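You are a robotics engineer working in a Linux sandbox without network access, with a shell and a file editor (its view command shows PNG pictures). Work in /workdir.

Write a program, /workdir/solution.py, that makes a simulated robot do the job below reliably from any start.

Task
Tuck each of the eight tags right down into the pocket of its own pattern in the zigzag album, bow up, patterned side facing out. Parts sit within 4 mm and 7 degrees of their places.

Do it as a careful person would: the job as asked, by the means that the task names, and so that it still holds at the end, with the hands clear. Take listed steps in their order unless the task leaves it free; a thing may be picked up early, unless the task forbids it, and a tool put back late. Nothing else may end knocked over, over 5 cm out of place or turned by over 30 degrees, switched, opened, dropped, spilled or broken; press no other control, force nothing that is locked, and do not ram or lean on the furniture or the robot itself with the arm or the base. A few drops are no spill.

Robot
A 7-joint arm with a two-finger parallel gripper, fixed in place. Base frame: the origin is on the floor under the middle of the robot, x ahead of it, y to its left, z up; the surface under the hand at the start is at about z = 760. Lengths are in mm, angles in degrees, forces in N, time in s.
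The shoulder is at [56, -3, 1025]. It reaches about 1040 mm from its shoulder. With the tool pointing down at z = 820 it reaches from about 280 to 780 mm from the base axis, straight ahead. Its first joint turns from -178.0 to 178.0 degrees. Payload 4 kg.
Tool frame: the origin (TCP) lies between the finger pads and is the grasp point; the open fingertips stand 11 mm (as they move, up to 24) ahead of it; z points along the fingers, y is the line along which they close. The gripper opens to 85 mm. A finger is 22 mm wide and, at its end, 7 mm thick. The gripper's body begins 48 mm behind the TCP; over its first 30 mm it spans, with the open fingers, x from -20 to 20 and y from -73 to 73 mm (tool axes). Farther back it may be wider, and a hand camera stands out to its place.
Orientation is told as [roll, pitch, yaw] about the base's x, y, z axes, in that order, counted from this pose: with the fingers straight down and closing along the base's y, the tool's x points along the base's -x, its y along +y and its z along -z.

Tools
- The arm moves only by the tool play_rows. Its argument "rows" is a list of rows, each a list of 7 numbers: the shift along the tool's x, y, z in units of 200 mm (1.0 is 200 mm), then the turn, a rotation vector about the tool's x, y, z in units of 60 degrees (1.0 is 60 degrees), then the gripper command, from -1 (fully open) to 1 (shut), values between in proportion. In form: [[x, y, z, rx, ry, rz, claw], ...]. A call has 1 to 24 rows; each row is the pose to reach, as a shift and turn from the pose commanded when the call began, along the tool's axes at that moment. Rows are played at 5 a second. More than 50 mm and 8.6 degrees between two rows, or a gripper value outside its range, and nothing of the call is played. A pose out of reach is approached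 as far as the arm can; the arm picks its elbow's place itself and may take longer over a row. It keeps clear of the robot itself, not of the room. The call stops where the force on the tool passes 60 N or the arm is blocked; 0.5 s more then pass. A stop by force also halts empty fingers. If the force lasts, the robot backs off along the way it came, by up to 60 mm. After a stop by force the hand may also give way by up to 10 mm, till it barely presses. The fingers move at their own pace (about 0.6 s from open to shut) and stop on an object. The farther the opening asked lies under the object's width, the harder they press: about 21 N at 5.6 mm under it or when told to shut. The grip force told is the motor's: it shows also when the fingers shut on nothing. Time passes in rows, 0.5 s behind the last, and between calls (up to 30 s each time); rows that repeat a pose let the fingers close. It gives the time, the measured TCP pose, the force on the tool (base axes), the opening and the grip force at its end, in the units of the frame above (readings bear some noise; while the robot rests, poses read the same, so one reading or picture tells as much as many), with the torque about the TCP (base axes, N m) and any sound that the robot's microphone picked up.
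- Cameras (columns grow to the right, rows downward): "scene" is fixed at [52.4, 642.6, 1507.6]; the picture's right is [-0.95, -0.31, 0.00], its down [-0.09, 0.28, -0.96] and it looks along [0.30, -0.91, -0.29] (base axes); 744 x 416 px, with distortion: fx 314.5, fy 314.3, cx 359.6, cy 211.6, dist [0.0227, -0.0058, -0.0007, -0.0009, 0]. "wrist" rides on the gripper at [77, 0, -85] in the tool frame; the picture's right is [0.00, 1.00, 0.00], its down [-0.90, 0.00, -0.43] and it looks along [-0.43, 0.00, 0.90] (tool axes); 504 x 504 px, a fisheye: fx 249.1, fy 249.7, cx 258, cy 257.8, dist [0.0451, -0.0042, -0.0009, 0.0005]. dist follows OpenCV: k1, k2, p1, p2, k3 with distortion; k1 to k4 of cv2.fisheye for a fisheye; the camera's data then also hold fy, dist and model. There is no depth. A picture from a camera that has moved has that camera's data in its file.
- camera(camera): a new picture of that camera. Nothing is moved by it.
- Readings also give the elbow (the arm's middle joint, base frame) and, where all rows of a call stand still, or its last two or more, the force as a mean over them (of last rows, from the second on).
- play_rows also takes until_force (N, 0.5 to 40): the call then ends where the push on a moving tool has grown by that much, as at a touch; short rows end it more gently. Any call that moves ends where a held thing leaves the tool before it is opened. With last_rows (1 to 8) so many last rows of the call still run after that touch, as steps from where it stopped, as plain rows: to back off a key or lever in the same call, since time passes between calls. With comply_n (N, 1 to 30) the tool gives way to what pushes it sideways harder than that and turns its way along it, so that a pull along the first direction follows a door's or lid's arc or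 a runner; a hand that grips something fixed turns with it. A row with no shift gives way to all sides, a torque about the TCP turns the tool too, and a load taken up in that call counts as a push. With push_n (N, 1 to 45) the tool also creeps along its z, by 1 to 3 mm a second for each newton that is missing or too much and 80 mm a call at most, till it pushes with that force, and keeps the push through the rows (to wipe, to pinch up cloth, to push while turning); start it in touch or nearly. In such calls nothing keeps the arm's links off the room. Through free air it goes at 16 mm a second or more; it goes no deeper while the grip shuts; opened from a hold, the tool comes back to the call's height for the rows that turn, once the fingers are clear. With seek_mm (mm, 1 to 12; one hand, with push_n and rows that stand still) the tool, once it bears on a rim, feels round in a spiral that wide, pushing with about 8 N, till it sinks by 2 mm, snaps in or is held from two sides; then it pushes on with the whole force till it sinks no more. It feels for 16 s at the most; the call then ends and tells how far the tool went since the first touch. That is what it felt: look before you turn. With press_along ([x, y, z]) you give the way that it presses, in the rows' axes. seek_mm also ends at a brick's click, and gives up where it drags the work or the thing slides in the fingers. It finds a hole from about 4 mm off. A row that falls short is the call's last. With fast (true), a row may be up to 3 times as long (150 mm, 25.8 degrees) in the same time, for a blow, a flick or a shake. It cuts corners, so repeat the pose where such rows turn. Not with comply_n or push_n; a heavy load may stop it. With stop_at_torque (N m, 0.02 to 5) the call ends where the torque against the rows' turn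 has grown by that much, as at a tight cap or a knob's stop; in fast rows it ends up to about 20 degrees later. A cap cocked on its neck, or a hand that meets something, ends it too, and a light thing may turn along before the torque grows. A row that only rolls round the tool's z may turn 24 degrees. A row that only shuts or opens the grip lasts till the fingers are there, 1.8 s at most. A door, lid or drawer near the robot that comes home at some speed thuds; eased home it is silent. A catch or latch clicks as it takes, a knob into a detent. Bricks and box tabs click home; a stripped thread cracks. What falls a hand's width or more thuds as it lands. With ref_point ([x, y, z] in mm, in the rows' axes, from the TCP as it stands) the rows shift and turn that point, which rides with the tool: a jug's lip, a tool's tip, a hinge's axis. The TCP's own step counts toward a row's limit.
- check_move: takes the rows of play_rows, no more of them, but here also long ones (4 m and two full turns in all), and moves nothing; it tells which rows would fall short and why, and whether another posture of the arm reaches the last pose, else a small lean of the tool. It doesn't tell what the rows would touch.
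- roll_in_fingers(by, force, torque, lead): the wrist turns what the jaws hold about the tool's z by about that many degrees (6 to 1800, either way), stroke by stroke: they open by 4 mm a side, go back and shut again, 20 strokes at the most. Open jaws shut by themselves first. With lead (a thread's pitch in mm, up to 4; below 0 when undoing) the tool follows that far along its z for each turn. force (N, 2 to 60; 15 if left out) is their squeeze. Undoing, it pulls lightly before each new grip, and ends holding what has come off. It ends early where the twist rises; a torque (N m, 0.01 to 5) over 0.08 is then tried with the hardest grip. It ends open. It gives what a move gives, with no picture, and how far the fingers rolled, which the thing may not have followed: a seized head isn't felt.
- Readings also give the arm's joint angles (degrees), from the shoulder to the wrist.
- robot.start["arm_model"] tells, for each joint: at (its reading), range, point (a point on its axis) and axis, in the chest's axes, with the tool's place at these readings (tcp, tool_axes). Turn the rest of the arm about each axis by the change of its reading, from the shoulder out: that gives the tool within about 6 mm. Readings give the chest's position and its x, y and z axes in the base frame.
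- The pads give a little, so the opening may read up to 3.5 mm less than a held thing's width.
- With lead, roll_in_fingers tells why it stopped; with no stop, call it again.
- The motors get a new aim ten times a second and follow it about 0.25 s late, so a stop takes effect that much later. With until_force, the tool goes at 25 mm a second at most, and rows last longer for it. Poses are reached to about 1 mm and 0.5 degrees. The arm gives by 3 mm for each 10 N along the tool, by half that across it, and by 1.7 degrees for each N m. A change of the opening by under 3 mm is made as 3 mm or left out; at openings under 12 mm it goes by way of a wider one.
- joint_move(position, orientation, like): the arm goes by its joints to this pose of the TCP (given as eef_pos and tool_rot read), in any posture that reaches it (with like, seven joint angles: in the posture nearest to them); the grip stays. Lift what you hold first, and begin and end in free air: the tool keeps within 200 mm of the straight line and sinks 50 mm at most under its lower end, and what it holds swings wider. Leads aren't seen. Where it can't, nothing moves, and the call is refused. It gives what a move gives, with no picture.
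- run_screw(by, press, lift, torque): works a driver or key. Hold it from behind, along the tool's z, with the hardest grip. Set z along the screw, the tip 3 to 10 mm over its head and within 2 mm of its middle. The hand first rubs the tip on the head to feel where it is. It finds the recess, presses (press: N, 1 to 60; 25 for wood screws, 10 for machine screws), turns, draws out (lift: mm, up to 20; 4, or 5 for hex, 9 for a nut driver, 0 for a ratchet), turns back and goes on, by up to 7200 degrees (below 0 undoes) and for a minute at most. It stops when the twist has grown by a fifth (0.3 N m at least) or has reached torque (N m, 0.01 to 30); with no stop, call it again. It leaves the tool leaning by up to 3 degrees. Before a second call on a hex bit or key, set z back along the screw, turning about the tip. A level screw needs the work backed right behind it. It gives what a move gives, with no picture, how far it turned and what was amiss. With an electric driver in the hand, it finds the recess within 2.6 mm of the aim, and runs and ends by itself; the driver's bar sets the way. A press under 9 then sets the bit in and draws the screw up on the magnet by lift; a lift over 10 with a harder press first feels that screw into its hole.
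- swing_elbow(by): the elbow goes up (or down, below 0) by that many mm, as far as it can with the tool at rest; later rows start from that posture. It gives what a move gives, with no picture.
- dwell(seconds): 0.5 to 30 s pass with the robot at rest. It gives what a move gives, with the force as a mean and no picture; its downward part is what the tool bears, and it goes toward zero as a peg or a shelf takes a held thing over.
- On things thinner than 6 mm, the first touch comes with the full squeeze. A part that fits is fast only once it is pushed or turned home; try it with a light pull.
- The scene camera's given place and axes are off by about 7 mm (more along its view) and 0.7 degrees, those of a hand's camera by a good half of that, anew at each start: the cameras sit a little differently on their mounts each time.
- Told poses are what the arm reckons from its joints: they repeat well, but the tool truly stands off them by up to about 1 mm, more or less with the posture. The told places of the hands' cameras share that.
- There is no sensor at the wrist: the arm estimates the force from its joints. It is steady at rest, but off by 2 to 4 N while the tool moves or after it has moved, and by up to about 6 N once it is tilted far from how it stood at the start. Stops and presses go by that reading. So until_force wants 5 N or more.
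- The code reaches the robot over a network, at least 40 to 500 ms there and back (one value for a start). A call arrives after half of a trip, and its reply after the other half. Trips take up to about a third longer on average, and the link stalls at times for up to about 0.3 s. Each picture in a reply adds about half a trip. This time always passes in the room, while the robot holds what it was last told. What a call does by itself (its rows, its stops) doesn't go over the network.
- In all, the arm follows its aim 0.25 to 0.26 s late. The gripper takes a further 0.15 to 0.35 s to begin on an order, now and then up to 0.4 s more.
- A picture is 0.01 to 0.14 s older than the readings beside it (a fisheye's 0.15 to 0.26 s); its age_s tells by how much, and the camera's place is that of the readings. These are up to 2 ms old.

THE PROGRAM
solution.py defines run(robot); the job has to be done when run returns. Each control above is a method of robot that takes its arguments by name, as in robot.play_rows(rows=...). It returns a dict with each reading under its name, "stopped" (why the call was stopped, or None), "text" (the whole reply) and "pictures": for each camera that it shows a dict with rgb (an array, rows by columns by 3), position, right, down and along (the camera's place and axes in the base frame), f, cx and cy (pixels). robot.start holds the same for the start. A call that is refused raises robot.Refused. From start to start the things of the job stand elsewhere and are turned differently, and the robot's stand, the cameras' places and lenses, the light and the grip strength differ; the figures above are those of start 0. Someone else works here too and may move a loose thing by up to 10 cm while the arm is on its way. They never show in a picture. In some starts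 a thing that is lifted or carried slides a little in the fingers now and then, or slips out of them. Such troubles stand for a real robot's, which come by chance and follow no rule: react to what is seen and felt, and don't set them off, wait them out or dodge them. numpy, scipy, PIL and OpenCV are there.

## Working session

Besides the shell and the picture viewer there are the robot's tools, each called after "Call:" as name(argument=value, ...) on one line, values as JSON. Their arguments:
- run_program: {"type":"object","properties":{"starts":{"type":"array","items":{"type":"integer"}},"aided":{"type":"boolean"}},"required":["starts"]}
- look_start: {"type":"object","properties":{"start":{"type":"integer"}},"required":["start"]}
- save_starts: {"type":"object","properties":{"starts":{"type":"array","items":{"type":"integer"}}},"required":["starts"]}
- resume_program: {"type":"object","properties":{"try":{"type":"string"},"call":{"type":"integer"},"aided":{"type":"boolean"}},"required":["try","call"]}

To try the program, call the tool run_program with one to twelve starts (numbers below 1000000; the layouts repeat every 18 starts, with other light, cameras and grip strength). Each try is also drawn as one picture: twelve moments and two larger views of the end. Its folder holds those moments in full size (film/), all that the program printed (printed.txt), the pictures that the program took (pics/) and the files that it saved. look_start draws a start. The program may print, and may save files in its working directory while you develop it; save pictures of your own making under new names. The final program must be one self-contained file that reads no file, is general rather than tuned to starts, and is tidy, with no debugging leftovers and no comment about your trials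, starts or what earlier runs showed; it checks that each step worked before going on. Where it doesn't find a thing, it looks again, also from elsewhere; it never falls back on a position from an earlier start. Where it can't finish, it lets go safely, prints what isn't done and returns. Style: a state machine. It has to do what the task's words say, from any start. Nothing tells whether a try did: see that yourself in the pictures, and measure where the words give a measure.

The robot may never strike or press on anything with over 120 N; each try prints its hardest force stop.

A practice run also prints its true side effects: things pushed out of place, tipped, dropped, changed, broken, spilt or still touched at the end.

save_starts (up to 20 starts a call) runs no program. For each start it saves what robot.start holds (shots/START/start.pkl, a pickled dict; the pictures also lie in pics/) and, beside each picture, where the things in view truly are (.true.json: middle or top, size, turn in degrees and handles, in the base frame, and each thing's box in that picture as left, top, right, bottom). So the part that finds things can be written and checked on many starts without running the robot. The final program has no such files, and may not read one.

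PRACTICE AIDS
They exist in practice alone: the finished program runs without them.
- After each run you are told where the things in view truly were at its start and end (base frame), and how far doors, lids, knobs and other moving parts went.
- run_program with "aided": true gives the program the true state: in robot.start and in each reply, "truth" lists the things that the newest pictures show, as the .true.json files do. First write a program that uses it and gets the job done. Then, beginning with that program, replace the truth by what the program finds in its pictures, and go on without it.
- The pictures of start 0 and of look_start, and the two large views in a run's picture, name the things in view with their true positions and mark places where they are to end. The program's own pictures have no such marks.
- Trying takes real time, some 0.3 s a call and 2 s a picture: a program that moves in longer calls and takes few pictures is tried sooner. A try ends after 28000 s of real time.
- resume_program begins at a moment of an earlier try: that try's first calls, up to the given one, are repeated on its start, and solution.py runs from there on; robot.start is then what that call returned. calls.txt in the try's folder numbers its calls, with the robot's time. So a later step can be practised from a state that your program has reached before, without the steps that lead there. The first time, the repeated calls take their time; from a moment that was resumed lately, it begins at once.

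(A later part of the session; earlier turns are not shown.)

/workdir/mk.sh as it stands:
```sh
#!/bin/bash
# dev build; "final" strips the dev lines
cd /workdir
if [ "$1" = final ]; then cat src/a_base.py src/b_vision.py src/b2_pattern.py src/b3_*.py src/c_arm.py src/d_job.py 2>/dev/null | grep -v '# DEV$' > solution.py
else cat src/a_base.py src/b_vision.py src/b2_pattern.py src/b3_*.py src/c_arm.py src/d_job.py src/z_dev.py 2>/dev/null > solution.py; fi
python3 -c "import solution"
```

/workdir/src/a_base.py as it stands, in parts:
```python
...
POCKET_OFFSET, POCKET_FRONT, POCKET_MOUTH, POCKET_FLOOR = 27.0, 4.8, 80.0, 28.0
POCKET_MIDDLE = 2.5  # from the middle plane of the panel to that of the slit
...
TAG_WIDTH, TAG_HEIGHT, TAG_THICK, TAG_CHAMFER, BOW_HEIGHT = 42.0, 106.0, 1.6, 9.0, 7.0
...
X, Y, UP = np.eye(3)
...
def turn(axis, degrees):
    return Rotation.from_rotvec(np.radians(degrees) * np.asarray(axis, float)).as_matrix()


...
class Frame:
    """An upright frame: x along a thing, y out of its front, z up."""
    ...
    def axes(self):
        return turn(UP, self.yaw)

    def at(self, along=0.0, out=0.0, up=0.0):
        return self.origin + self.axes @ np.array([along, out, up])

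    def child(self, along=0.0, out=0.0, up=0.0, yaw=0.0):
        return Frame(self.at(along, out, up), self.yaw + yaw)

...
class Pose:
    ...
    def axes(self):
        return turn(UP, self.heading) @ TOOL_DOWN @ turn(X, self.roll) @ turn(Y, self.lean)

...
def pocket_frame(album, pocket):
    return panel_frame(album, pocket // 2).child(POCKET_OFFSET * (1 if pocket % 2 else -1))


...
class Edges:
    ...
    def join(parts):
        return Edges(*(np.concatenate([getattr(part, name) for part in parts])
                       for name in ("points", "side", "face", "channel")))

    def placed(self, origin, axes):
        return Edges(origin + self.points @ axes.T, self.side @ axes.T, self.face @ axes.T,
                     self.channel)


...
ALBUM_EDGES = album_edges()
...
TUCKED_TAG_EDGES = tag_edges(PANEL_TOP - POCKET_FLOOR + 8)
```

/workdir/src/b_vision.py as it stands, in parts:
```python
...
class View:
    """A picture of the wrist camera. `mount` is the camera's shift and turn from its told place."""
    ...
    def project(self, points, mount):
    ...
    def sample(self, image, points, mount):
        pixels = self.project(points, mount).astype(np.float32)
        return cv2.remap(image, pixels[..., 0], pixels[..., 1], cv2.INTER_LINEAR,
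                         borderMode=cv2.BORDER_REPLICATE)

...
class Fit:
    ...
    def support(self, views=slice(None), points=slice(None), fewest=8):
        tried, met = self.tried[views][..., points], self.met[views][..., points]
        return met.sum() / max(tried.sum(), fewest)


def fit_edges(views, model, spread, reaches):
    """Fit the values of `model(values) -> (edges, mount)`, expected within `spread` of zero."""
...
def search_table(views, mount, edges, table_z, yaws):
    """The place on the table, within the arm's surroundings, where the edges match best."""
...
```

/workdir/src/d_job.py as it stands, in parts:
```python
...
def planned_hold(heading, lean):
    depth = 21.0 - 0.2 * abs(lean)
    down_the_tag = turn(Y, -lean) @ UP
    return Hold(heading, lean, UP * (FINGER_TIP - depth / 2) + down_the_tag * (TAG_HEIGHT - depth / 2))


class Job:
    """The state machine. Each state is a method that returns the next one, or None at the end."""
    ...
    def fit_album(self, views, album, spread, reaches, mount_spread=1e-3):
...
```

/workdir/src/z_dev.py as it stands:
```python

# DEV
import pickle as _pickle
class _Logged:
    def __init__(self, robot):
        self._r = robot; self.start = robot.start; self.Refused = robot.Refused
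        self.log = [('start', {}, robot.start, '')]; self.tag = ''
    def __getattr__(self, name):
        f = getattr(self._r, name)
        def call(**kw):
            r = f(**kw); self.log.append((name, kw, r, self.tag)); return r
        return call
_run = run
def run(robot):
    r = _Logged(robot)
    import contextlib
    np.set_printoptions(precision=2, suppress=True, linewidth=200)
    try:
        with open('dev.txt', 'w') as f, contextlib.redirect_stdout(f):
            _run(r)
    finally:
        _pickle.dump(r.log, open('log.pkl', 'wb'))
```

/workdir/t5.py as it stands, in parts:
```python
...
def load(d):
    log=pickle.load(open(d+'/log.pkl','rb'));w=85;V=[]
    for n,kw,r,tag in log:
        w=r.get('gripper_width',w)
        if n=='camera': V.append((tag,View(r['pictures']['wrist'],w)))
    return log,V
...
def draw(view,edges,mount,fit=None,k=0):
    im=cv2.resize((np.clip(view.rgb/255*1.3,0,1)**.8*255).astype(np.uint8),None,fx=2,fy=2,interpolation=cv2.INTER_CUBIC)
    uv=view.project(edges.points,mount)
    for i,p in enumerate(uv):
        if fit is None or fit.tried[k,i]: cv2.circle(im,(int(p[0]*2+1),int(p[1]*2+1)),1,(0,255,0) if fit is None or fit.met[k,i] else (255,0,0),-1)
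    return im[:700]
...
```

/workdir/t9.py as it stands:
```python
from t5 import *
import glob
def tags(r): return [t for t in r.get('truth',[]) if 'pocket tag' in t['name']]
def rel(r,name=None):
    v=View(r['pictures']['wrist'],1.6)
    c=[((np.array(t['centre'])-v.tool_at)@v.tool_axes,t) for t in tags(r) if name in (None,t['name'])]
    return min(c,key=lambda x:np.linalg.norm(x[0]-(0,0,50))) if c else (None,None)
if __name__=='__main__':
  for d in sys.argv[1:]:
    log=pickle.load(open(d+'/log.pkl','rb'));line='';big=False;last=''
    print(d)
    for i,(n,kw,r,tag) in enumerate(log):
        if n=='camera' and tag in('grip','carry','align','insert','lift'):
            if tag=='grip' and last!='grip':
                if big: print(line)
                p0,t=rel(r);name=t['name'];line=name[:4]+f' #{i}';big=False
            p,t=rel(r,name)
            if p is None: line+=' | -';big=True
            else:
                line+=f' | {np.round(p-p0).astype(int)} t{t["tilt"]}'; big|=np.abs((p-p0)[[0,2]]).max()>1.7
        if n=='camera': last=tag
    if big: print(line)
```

View /workdir/v/a.png

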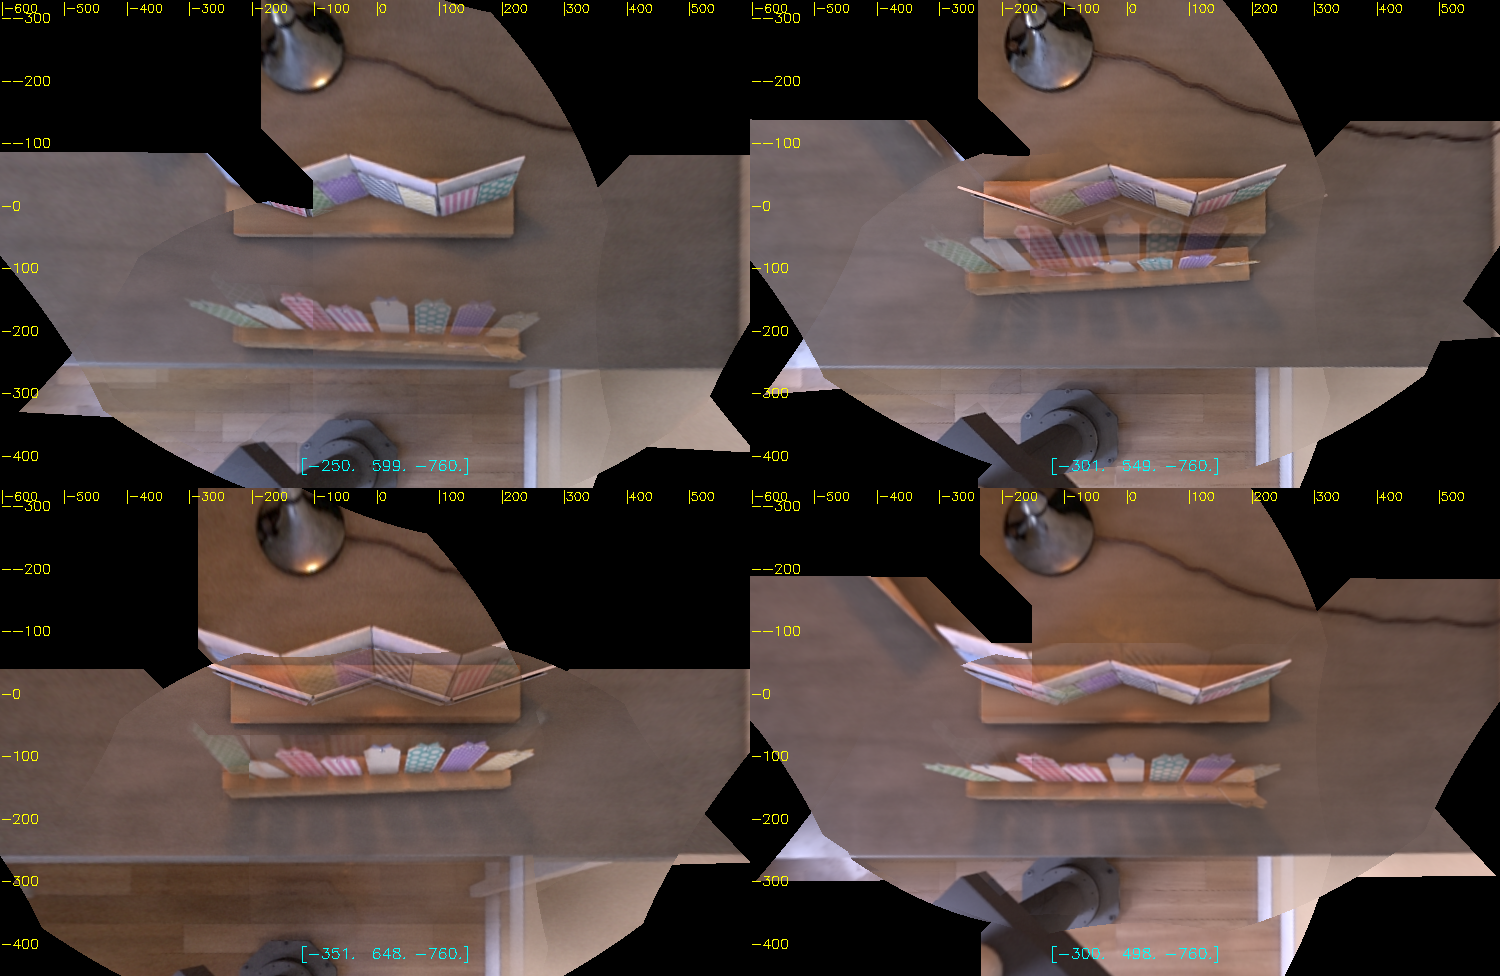

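```bash
cd /workdir; ./mk.sh; cat > t14.py <<'E'
from t5 import *
class J: pass
for d in sys.argv[1:]:
    log,V=load(d);S=[v for t,v in V if t=='survey'][:2]
    s=d[-8:]
    for lo in (0,180):
        j=J();j.mount=np.zeros(6);t0=time.time()
        A=search_table(S,j.mount,ALBUM_EDGES,760,np.arange(lo,lo+180,1.5))
        f=Job.fit_album(j,S,A,(8,8,3),(8,4,3),1.0)
        s+=f' | {j.album.origin[:2].round()} {j.album.yaw:.0f} '+' '.join(f'{f.met[:,32*p:32*p+32].sum()}/{f.tried[:,32*p:32*p+32].sum()}' for p in range(4))
    print(s,round(time.time()-t0,1))
    if '10' in d[-3:]: Image.fromarray(np.hstack([draw(S[k],ALBUM_EDGES.placed(j.album.origin,j.album.axes),j.mount,f,k) for k in (0,1)])).resize((1400,486)).save('v/a.png')
E
python3 t14.py runs/008_* runs/007* runs/006*
```

```text
8_start0 | [743. -94.] 46 16/16 16/16 0/12 0/0 | [ 671. -172.] 225 0/12 16/16 16/16 8/8 0.3
8_start1 | [ 637. -137.] 45 6/6 16/16 16/16 15/15 | [ 563. -212.] 225 16/16 16/16 7/7 0/9 0.3
_start10 | [ 634. -208.] 44 0/0 14/14 16/16 16/16 | [ 711. -133.] 225 0/2 16/16 16/16 15/15 0.3
8_start3 | [ 597. -176.] 45 0/0 14/14 16/16 16/16 | [678. -99.] 225 9/18 16/16 16/16 16/16 0.3
8_start4 | [ 556. -359.] 45 0/0 0/0 16/16 16/16 | [ 782. -137.] 225 0/0 8/8 16/16 16/16 0.3
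8_start5 | [ 566. -142.] 45 14/14 20/20 21/21 21/21 | [642. -67.] 225 0/21 21/21 21/21 20/20 0.3
8_start6 | [ 600. -244.] 45 0/0 8/8 16/16 16/16 | [ 674. -172.] 225 0/11 16/16 16/16 8/8 0.3
8_start7 | [ 674. -101.] 45 14/14 16/16 16/16 17/18 | [748. -30.] 225 9/15 15/15 16/16 16/16 0.3
7_start2 | [ 560. -285.] 44 0/0 0/1 16/16 16/16 | [787. -63.] 225 0/0 3/3 16/16 16/16 0.3
6_start2 | [ 560. -285.] 44 0/0 0/2 16/16 16/16 | [788. -63.] 225 0/0 3/3 16/16 16/16 0.3
6_start8 | [ 668. -177.] 45 5/5 16/16 16/16 12/12 | [ 743. -101.] 225 0/0 12/12 16/16 16/16 0.3
6_start9 | [ 566. -142.] 45 15/15 23/23 24/24 24/24 | [641. -67.] 225 0/20 25/25 23/23 22/22 0.3
```

View /workdir/v/a.png

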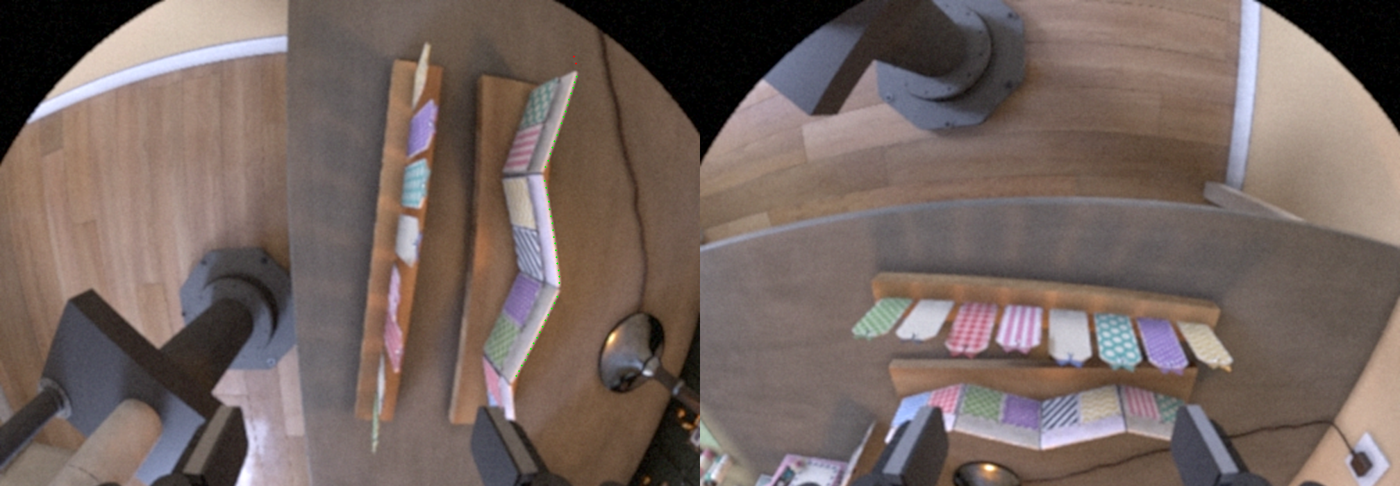

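```bash
cd /workdir; cat > t15.py <<'E'
from t9 import *
import re
def top_slide(view,mount,foot,lean):
    up=-(turn(Y,-lean)@UP); across=turn(Y,-lean)@X
    corner=foot+up*TAG_HEIGHT+across*(TAG_WIDTH/2-TAG_CHAMFER)
    slides=np.arange(28,-10,-0.25); ys=np.arange(-2.5,2.51,0.25)
    pts=corner-slides[None,:,None]*up+ys[:,None,None]*Y
    col=view.sample(view.rgb,view.tool_at+pts@view.tool_axes.T,mount)
    col=gaussian_filter1d(col,1.5,axis=0)
    pale=np.log(col.min(2)+10)
    ridge=pale[4:-4]-0.5*(pale[:-8]+pale[8:])
    k=ridge[:,:90].mean(1).argmax()+4
    line=(col[k]/(1.0,.88,.78)).min(1)
    step=-gaussian_filter1d(line,2.5,order=1,mode='nearest')/np.median(view.rgb[60:280,80:420,1])
    i=step[8:-8].argmax()+8
    return slides[i],step[i]*10,ys[k]
if __name__=='__main__':
  for d in sys.argv[1:]:
    txt=open(d+'/dev.txt').read().replace('np.float64','')
    mount=np.array(re.findall(r'calibrate.*\[([^\]]*)\]',txt)[-1].split(),float)
    leans=[float(x) for x in re.findall(r'lean=\((.*?)\)',txt)]
    log=pickle.load(open(d+'/log.pkl','rb'));k=-1;last='';line='';print(d,mount)
    for i,(n,kw,r,tag) in enumerate(log):
        if n=='camera' and tag in('grip','carry','align','insert'):
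            if tag=='grip' and last!='grip':
                k+=1;p0,t=rel(r);name=t['name'];line+=f'\n {name[:4]} {leans[k]:.0f}'
            p,t=rel(r,name);h=planned_hold(0,leans[k])
            s,q,y=top_slide(View(r['pictures']['wrist'],1.6),mount,h.foot,leans[k])
            line+=f' | {(p-p0)@(turn(Y,-leans[k])@UP):.0f}: {s:.1f} q{q:.1f} y{y:.1f}'
        if n=='camera': last=tag
    print(line)
E
python3 t15.py runs/008_start{1,3} runs/007*
```

```text
runs/008_start1 [ 1.89  2.12  4.04 -0.04 -0.24  0.5 ]

 teal -10 | 0: 0.0 q0.9 y0.0 | -0: 0.0 q0.9 y0.0 | -0: 0.0 q1.0 y0.0 | -0: 0.0 q1.2 y0.0 | -0: -0.2 q1.2 y0.0
 pink 0 | 0: -3.2 q1.2 y0.0 | 14: 11.2 q1.1 y0.2 | 14: 11.5 q1.3 y0.2 | 14: 11.2 q1.3 y0.2 | 14: 11.5 q1.0 y0.0
 yell 0 | 0: -3.5 q1.3 y0.0 | 5: 2.2 q1.2 y0.0 | 6: 2.0 q1.1 y0.0 | 5: 2.0 q1.2 y0.2 | 5: 1.8 q1.0 y0.5
 blac 0 | 0: -3.2 q1.1 y0.2 | 1: -3.2 q1.3 y0.5 | 5: 1.0 q1.6 y0.0 | 5: 1.0 q1.6 y0.0 | 4: 1.0 q1.4 y0.0
 purp 0 | 0: -3.8 q1.6 y0.0 | -1: -3.8 q1.6 y0.0 | -0: -3.5 q1.5 y0.0 | -0: -3.8 q1.0 y0.0 | -0: -3.8 q1.0 y0.2
 gree 0 | 0: -3.5 q0.8 y0.0 | -0: -3.2 q1.2 y0.0 | -1: -3.2 q1.2 y0.0 | -1: -3.2 q1.0 y0.0 | -0: -3.2 q1.3 y0.2
 red  0 | 0: -3.5 q1.0 y0.0 | -1: -3.5 q1.3 y0.0 | -0: -3.5 q1.2 y0.2 | -1: -3.2 q1.3 y0.0 | -1: -3.2 q1.1 y0.5
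 blue 0 | 0: -3.2 q1.4 y0.0 | 0: -3.2 q1.6 y0.2 | 1: -3.2 q1.2 y0.2 | 1: -3.2 q1.3 y0.2 | 0: -3.2 q1.0 y0.0
runs/008_start3 [ 0.85  0.26 -2.02  0.26  0.03 -0.13]

 teal -5 | 0: -2.2 q3.0 y0.0 | -1: -2.0 q2.6 y-0.2 | -1: -2.0 q2.6 y0.0 | -1: -2.2 q2.8 y0.0 | -0: -2.2 q2.7 y0.0
 pink 0 | 0: -1.8 q1.8 y-0.2 | -0: -1.8 q1.7 y0.0 | -0: -1.8 q2.3 y0.0 | -1: -1.8 q2.3 y0.0 | -0: -1.8 q2.3 y0.0
 yell 0 | 0: -2.2 q1.4 y-0.2 | 0: -2.2 q1.7 y-0.2 | -0: -2.2 q1.9 y0.0 | -0: -2.2 q1.9 y0.0 | -1: -2.5 q1.7 y0.2
 blac 0 | 0: -3.8 q0.7 y0.0 | 0: -3.8 q0.7 y0.2 | -1: -3.5 q2.3 y-0.2 | -0: -3.8 q2.4 y-0.2 | -0: -3.5 q2.6 y-0.2
 purp 0 | 0: -2.5 q1.4 y-0.2 | 0: -2.5 q1.4 y-0.2 | -1: -2.5 q1.8 y0.0 | -0: -2.5 q1.8 y-0.2 | -0: -2.5 q1.7 y-0.2
 gree 0 | 0: -2.8 q1.5 y-0.2 | -1: -2.8 q1.5 y-0.2 | -1: -2.8 q1.7 y-0.2 | -1: -2.8 q1.6 y-0.2 | -1: -2.8 q1.7 y0.0
 blue 0 | 0: -2.2 q1.6 y-0.2 | -0: -2.2 q1.4 y0.0 | -0: -2.2 q0.8 y0.0 | -0: -2.2 q0.9 y0.0 | -1: -2.0 q0.9 y0.5
 red  0 | 0: -3.2 q1.1 y0.0 | 0: -3.2 q0.8 y0.0 | -1: -3.2 q1.0 y0.0 | 0: -3.2 q0.9 y0.0 | -1: -3.2 q0.9 y0.5
runs/007_start2 [ 0.7   3.6   6.22 -0.25 -0.06 -0.27]

 teal -25 | 0: 2.8 q1.4 y0.2 | -1: 2.8 q1.5 y0.0 | -0: 3.0 q1.3 y0.2 | -0: 3.0 q1.2 y0.2 | -1: 3.0 q1.1 y0.2
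 pink -15 | 0: 1.5 q1.3 y0.2 | 0: 1.5 q1.6 y0.0 | 0: 1.5 q1.5 y0.2 | 1: 1.8 q1.4 y0.2 | 1: 1.8 q1.4 y0.2
 yell -15 | 0: 1.0 q1.3 y0.2 | 0: 1.0 q1.1 y0.0 | 1: 1.0 q1.2 y0.0 | 1: 1.0 q1.4 y0.0 | 1: 1.0 q1.5 y0.2
 blac -10 | 0: 0.0 q0.4 y0.2 | -1: 0.5 q0.4 y0.2 | -0: -0.2 q1.4 y0.0 | -0: -0.2 q1.5 y0.0 | 0: -0.2 q1.7 y0.0
 purp -5 | 0: 0.0 q1.1 y0.0 | -1: 0.0 q1.0 y0.2 | -1: 0.0 q1.1 y0.2 | -0: 0.0 q1.1 y0.0 | -0: 0.0 q1.2 y0.0
 gree 0 | 0: -0.5 q1.3 y0.0 | -1: -0.5 q1.6 y0.2 | -1: -0.8 q1.3 y0.0 | -1: -0.8 q1.3 y0.0 | -1: -0.5 q1.5 y0.0
 red  0 | 0: -2.2 q1.5 y0.0 | -1: -2.2 q1.5 y0.0 | -1: -2.2 q1.2 y0.0 | -1: -2.0 q1.4 y0.0 | -1: -2.0 q1.4 y0.0
 blue 0 | 0: -1.0 q0.7 y0.2 | -0: -1.2 q0.6 y0.2 | -1: -1.2 q1.2 y0.0 | -1: -1.2 q1.3 y0.0 | -0: -1.2 q1.3 y0.0
```

```bash
cd /workdir; python3 - <<'E'
import pickle,glob
for d in ('runs/009_start102','runs/009_start106'):
    log=pickle.load(open(d+'/log.pkl','rb'))
    for i,(n,kw,r,tag) in enumerate(log):
        if r.get('stopped'): print(i,len(kw['rows']),r['stopped'],r['gripper_width'],[k for k in r if k not in log[3][2]],r.get('sound'))
print(r.keys())
E
```

```text
34 7 stopped in row 4: the force on the tool changed by as much as was asked; the commanded pose now lies on the row's line, as far along as the tool got 1.6 ['stopped in row 4'] None
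44 13 stopped in row 6: the held thing left the tool; the commanded pose is now the measured one 0.0 ['heard', 'stopped in row 6'] None
74 10 stopped in row 4: the held thing left the tool; the commanded pose is now the measured one 0.0 ['heard', 'stopped in row 4'] None
91 7 stopped in row 5: the force on the tool changed by as much as was asked; the commanded pose now lies on the row's line, as far along as the tool got 1.6 ['stopped in row 5'] None
58 4 stopped in row 4: the held thing left the tool; the commanded pose is now the measured one 0.0 ['stopped in row 4'] None
86 13 stopped in row 13: the held thing left the tool; the commanded pose is now the measured one 0.0 ['heard', 'stopped in row 13'] None
dict_keys(['stopped', 'text', 'clock', 'eef_pos', 'tool_rot', 'contact_force', 'torque', 'gripper_width', 'gripper_force', 'joint angles', 'elbow', "joints allow a turn about the tool's z of", 'chest position', 'chest axes', 'truth', 'pictures'])
```

```bash
cd /workdir; cat > t16.py <<'E'
from t9 import *
import re
ims=[]
for d in sys.argv[1:]:
    txt=open(d+'/dev.txt').read().replace('np.float64','')
    cal=re.findall(r'calibrate.*',txt)[-1]
    mount=np.array(re.findall(r'\[([^\]]*)\]',cal)[-1].split(),float)
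    A=Frame(np.array(re.findall(r'array\(\[([^\]]*)\]',cal)[0].split(','),float),float(re.findall(r'yaw=\((.*?)\)',cal)[0]))
    pockets=[int(x) for x in re.findall(r'choose \d (\d)',txt)]
    al=[np.array(x.split(),float) for x in re.findall(r'align \S+ \S+ \[([^\]]*)\]',txt)]
    log,V=load(d);W=[v for t,v in V if t=='verify'];s=d[-7:]
    for k,p in enumerate(pockets[:len(W)]):
        A=A.child(al[k][0],al[k][1],0,al[k][2])
        if k>=len(W): break
        P=pocket_frame(A,p)
        def model(x): return TUCKED_TAG_EDGES.placed(P.at(x[0],POCKET_MIDDLE,POCKET_FLOOR+x[1]),P.axes@turn(Y,x[2])),mount
        f=fit_edges([W[k]],model,[2,6,2],(14,8,4,3))
        s+=f' |{p} {f.values[0]:.1f} {f.values[1]:+.1f} {f.values[2]:.1f} s{f.support():.2f}'
        if d==sys.argv[1] and k in(1,3,7):
            c=(W[k].project(P.at(0,0,110),mount)*2).astype(int);im=draw(W[k],model(f.values)[0],mount,f,0)
            ims.append(cv2.resize(cv2.getRectSubPix(im,(240,240),(int(c[0]),int(c[1]))),None,fx=2,fy=2))
    print(s)
Image.fromarray(np.hstack(ims)).save('v/a.png')
E
python3 t16.py runs/008_start{1,0,3,5,6,7} runs/007*
```

```text
_start1 |7 -0.1 +3.5 0.1 s1.00 |6 0.9 -7.2 0.2 s0.72 |5 -0.5 -0.4 -0.4 s1.00 |4 -0.8 +1.8 -0.0 s0.94 |3 -0.1 +2.7 0.7 s1.00 |2 -0.8 +3.3 0.1 s1.00 |1 -0.0 +1.5 0.3 s0.78 |0 0.8 +2.4 -0.5 s0.88
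_start0 |7 -0.3 +0.5 -0.7 s0.97 |6 -0.7 +2.8 0.4 s1.00 |5 0.1 -0.5 0.0 s1.00 |4 -0.8 +1.5 -0.2 s0.94 |3 -1.1 +2.9 0.1 s1.00 |2 -1.0 +3.1 0.4 s1.00 |0 0.8 +4.1 0.7 s1.00 |1 -0.1 -0.1 0.5 s0.91
_start3 |7 -1.4 +3.8 0.4 s1.00 |6 -0.4 +1.8 0.4 s1.00 |5 -0.8 +2.2 -0.2 s1.00 |4 0.0 +2.1 0.6 s0.94 |3 -0.3 -0.3 0.2 s1.00 |2 -0.5 +2.3 0.0 s1.00 |0 0.1 +2.1 0.3 s1.00 |1 0.3 +3.4 0.4 s0.94
_start5 |7 -0.4 +2.0 -0.1 s1.00 |6 -0.5 +1.2 0.1 s1.00 |5 -0.2 +1.6 0.2 s1.00 |4 -0.9 +1.3 -0.4 s0.94 |3 -1.2 +0.9 -0.8 s1.00 |2 -0.4 +2.4 0.5 s1.00 |0 -0.8 +2.7 -0.1 s1.00 |1 -0.4 +1.5 0.0 s1.00
_start6 |7 -1.2 +3.0 0.1 s1.00 |6 -1.4 +2.9 0.5 s1.00 |5 -0.1 +1.9 0.6 s1.00 |4 -0.2 +0.8 0.4 s0.94 |3 -0.5 +3.3 0.6 s1.00 |2 -0.7 +1.5 0.1 s1.00 |0 0.6 +3.0 0.1 s1.00 |1 0.1 +1.9 0.2 s0.97
_start7 |7 -0.4 +2.2 -0.3 s1.00 |6 -0.3 +2.3 0.5 s1.00 |5 0.1 +1.9 0.6 s1.00 |4 -0.9 +1.7 -0.3 s0.94 |3 -0.9 +2.6 0.2 s1.00 |2 -0.4 +0.9 0.3 s1.00 |1 -0.4 +2.0 0.4 s1.00 |0 -1.1 +2.3 -0.0 s1.00
_start2 |7 -0.0 -0.0 -0.4 s1.00 |6 0.0 +1.8 -0.1 s1.00 |5 -0.1 +0.7 0.4 s1.00 |4 -1.0 -1.8 -0.4 s0.94 |3 0.1 +0.1 0.4 s1.00 |2 0.4 -0.5 -0.0 s0.97 |1 0.1 -0.6 -0.0 s0.97 |0 -0.8 -0.5 -0.4 s1.00
```

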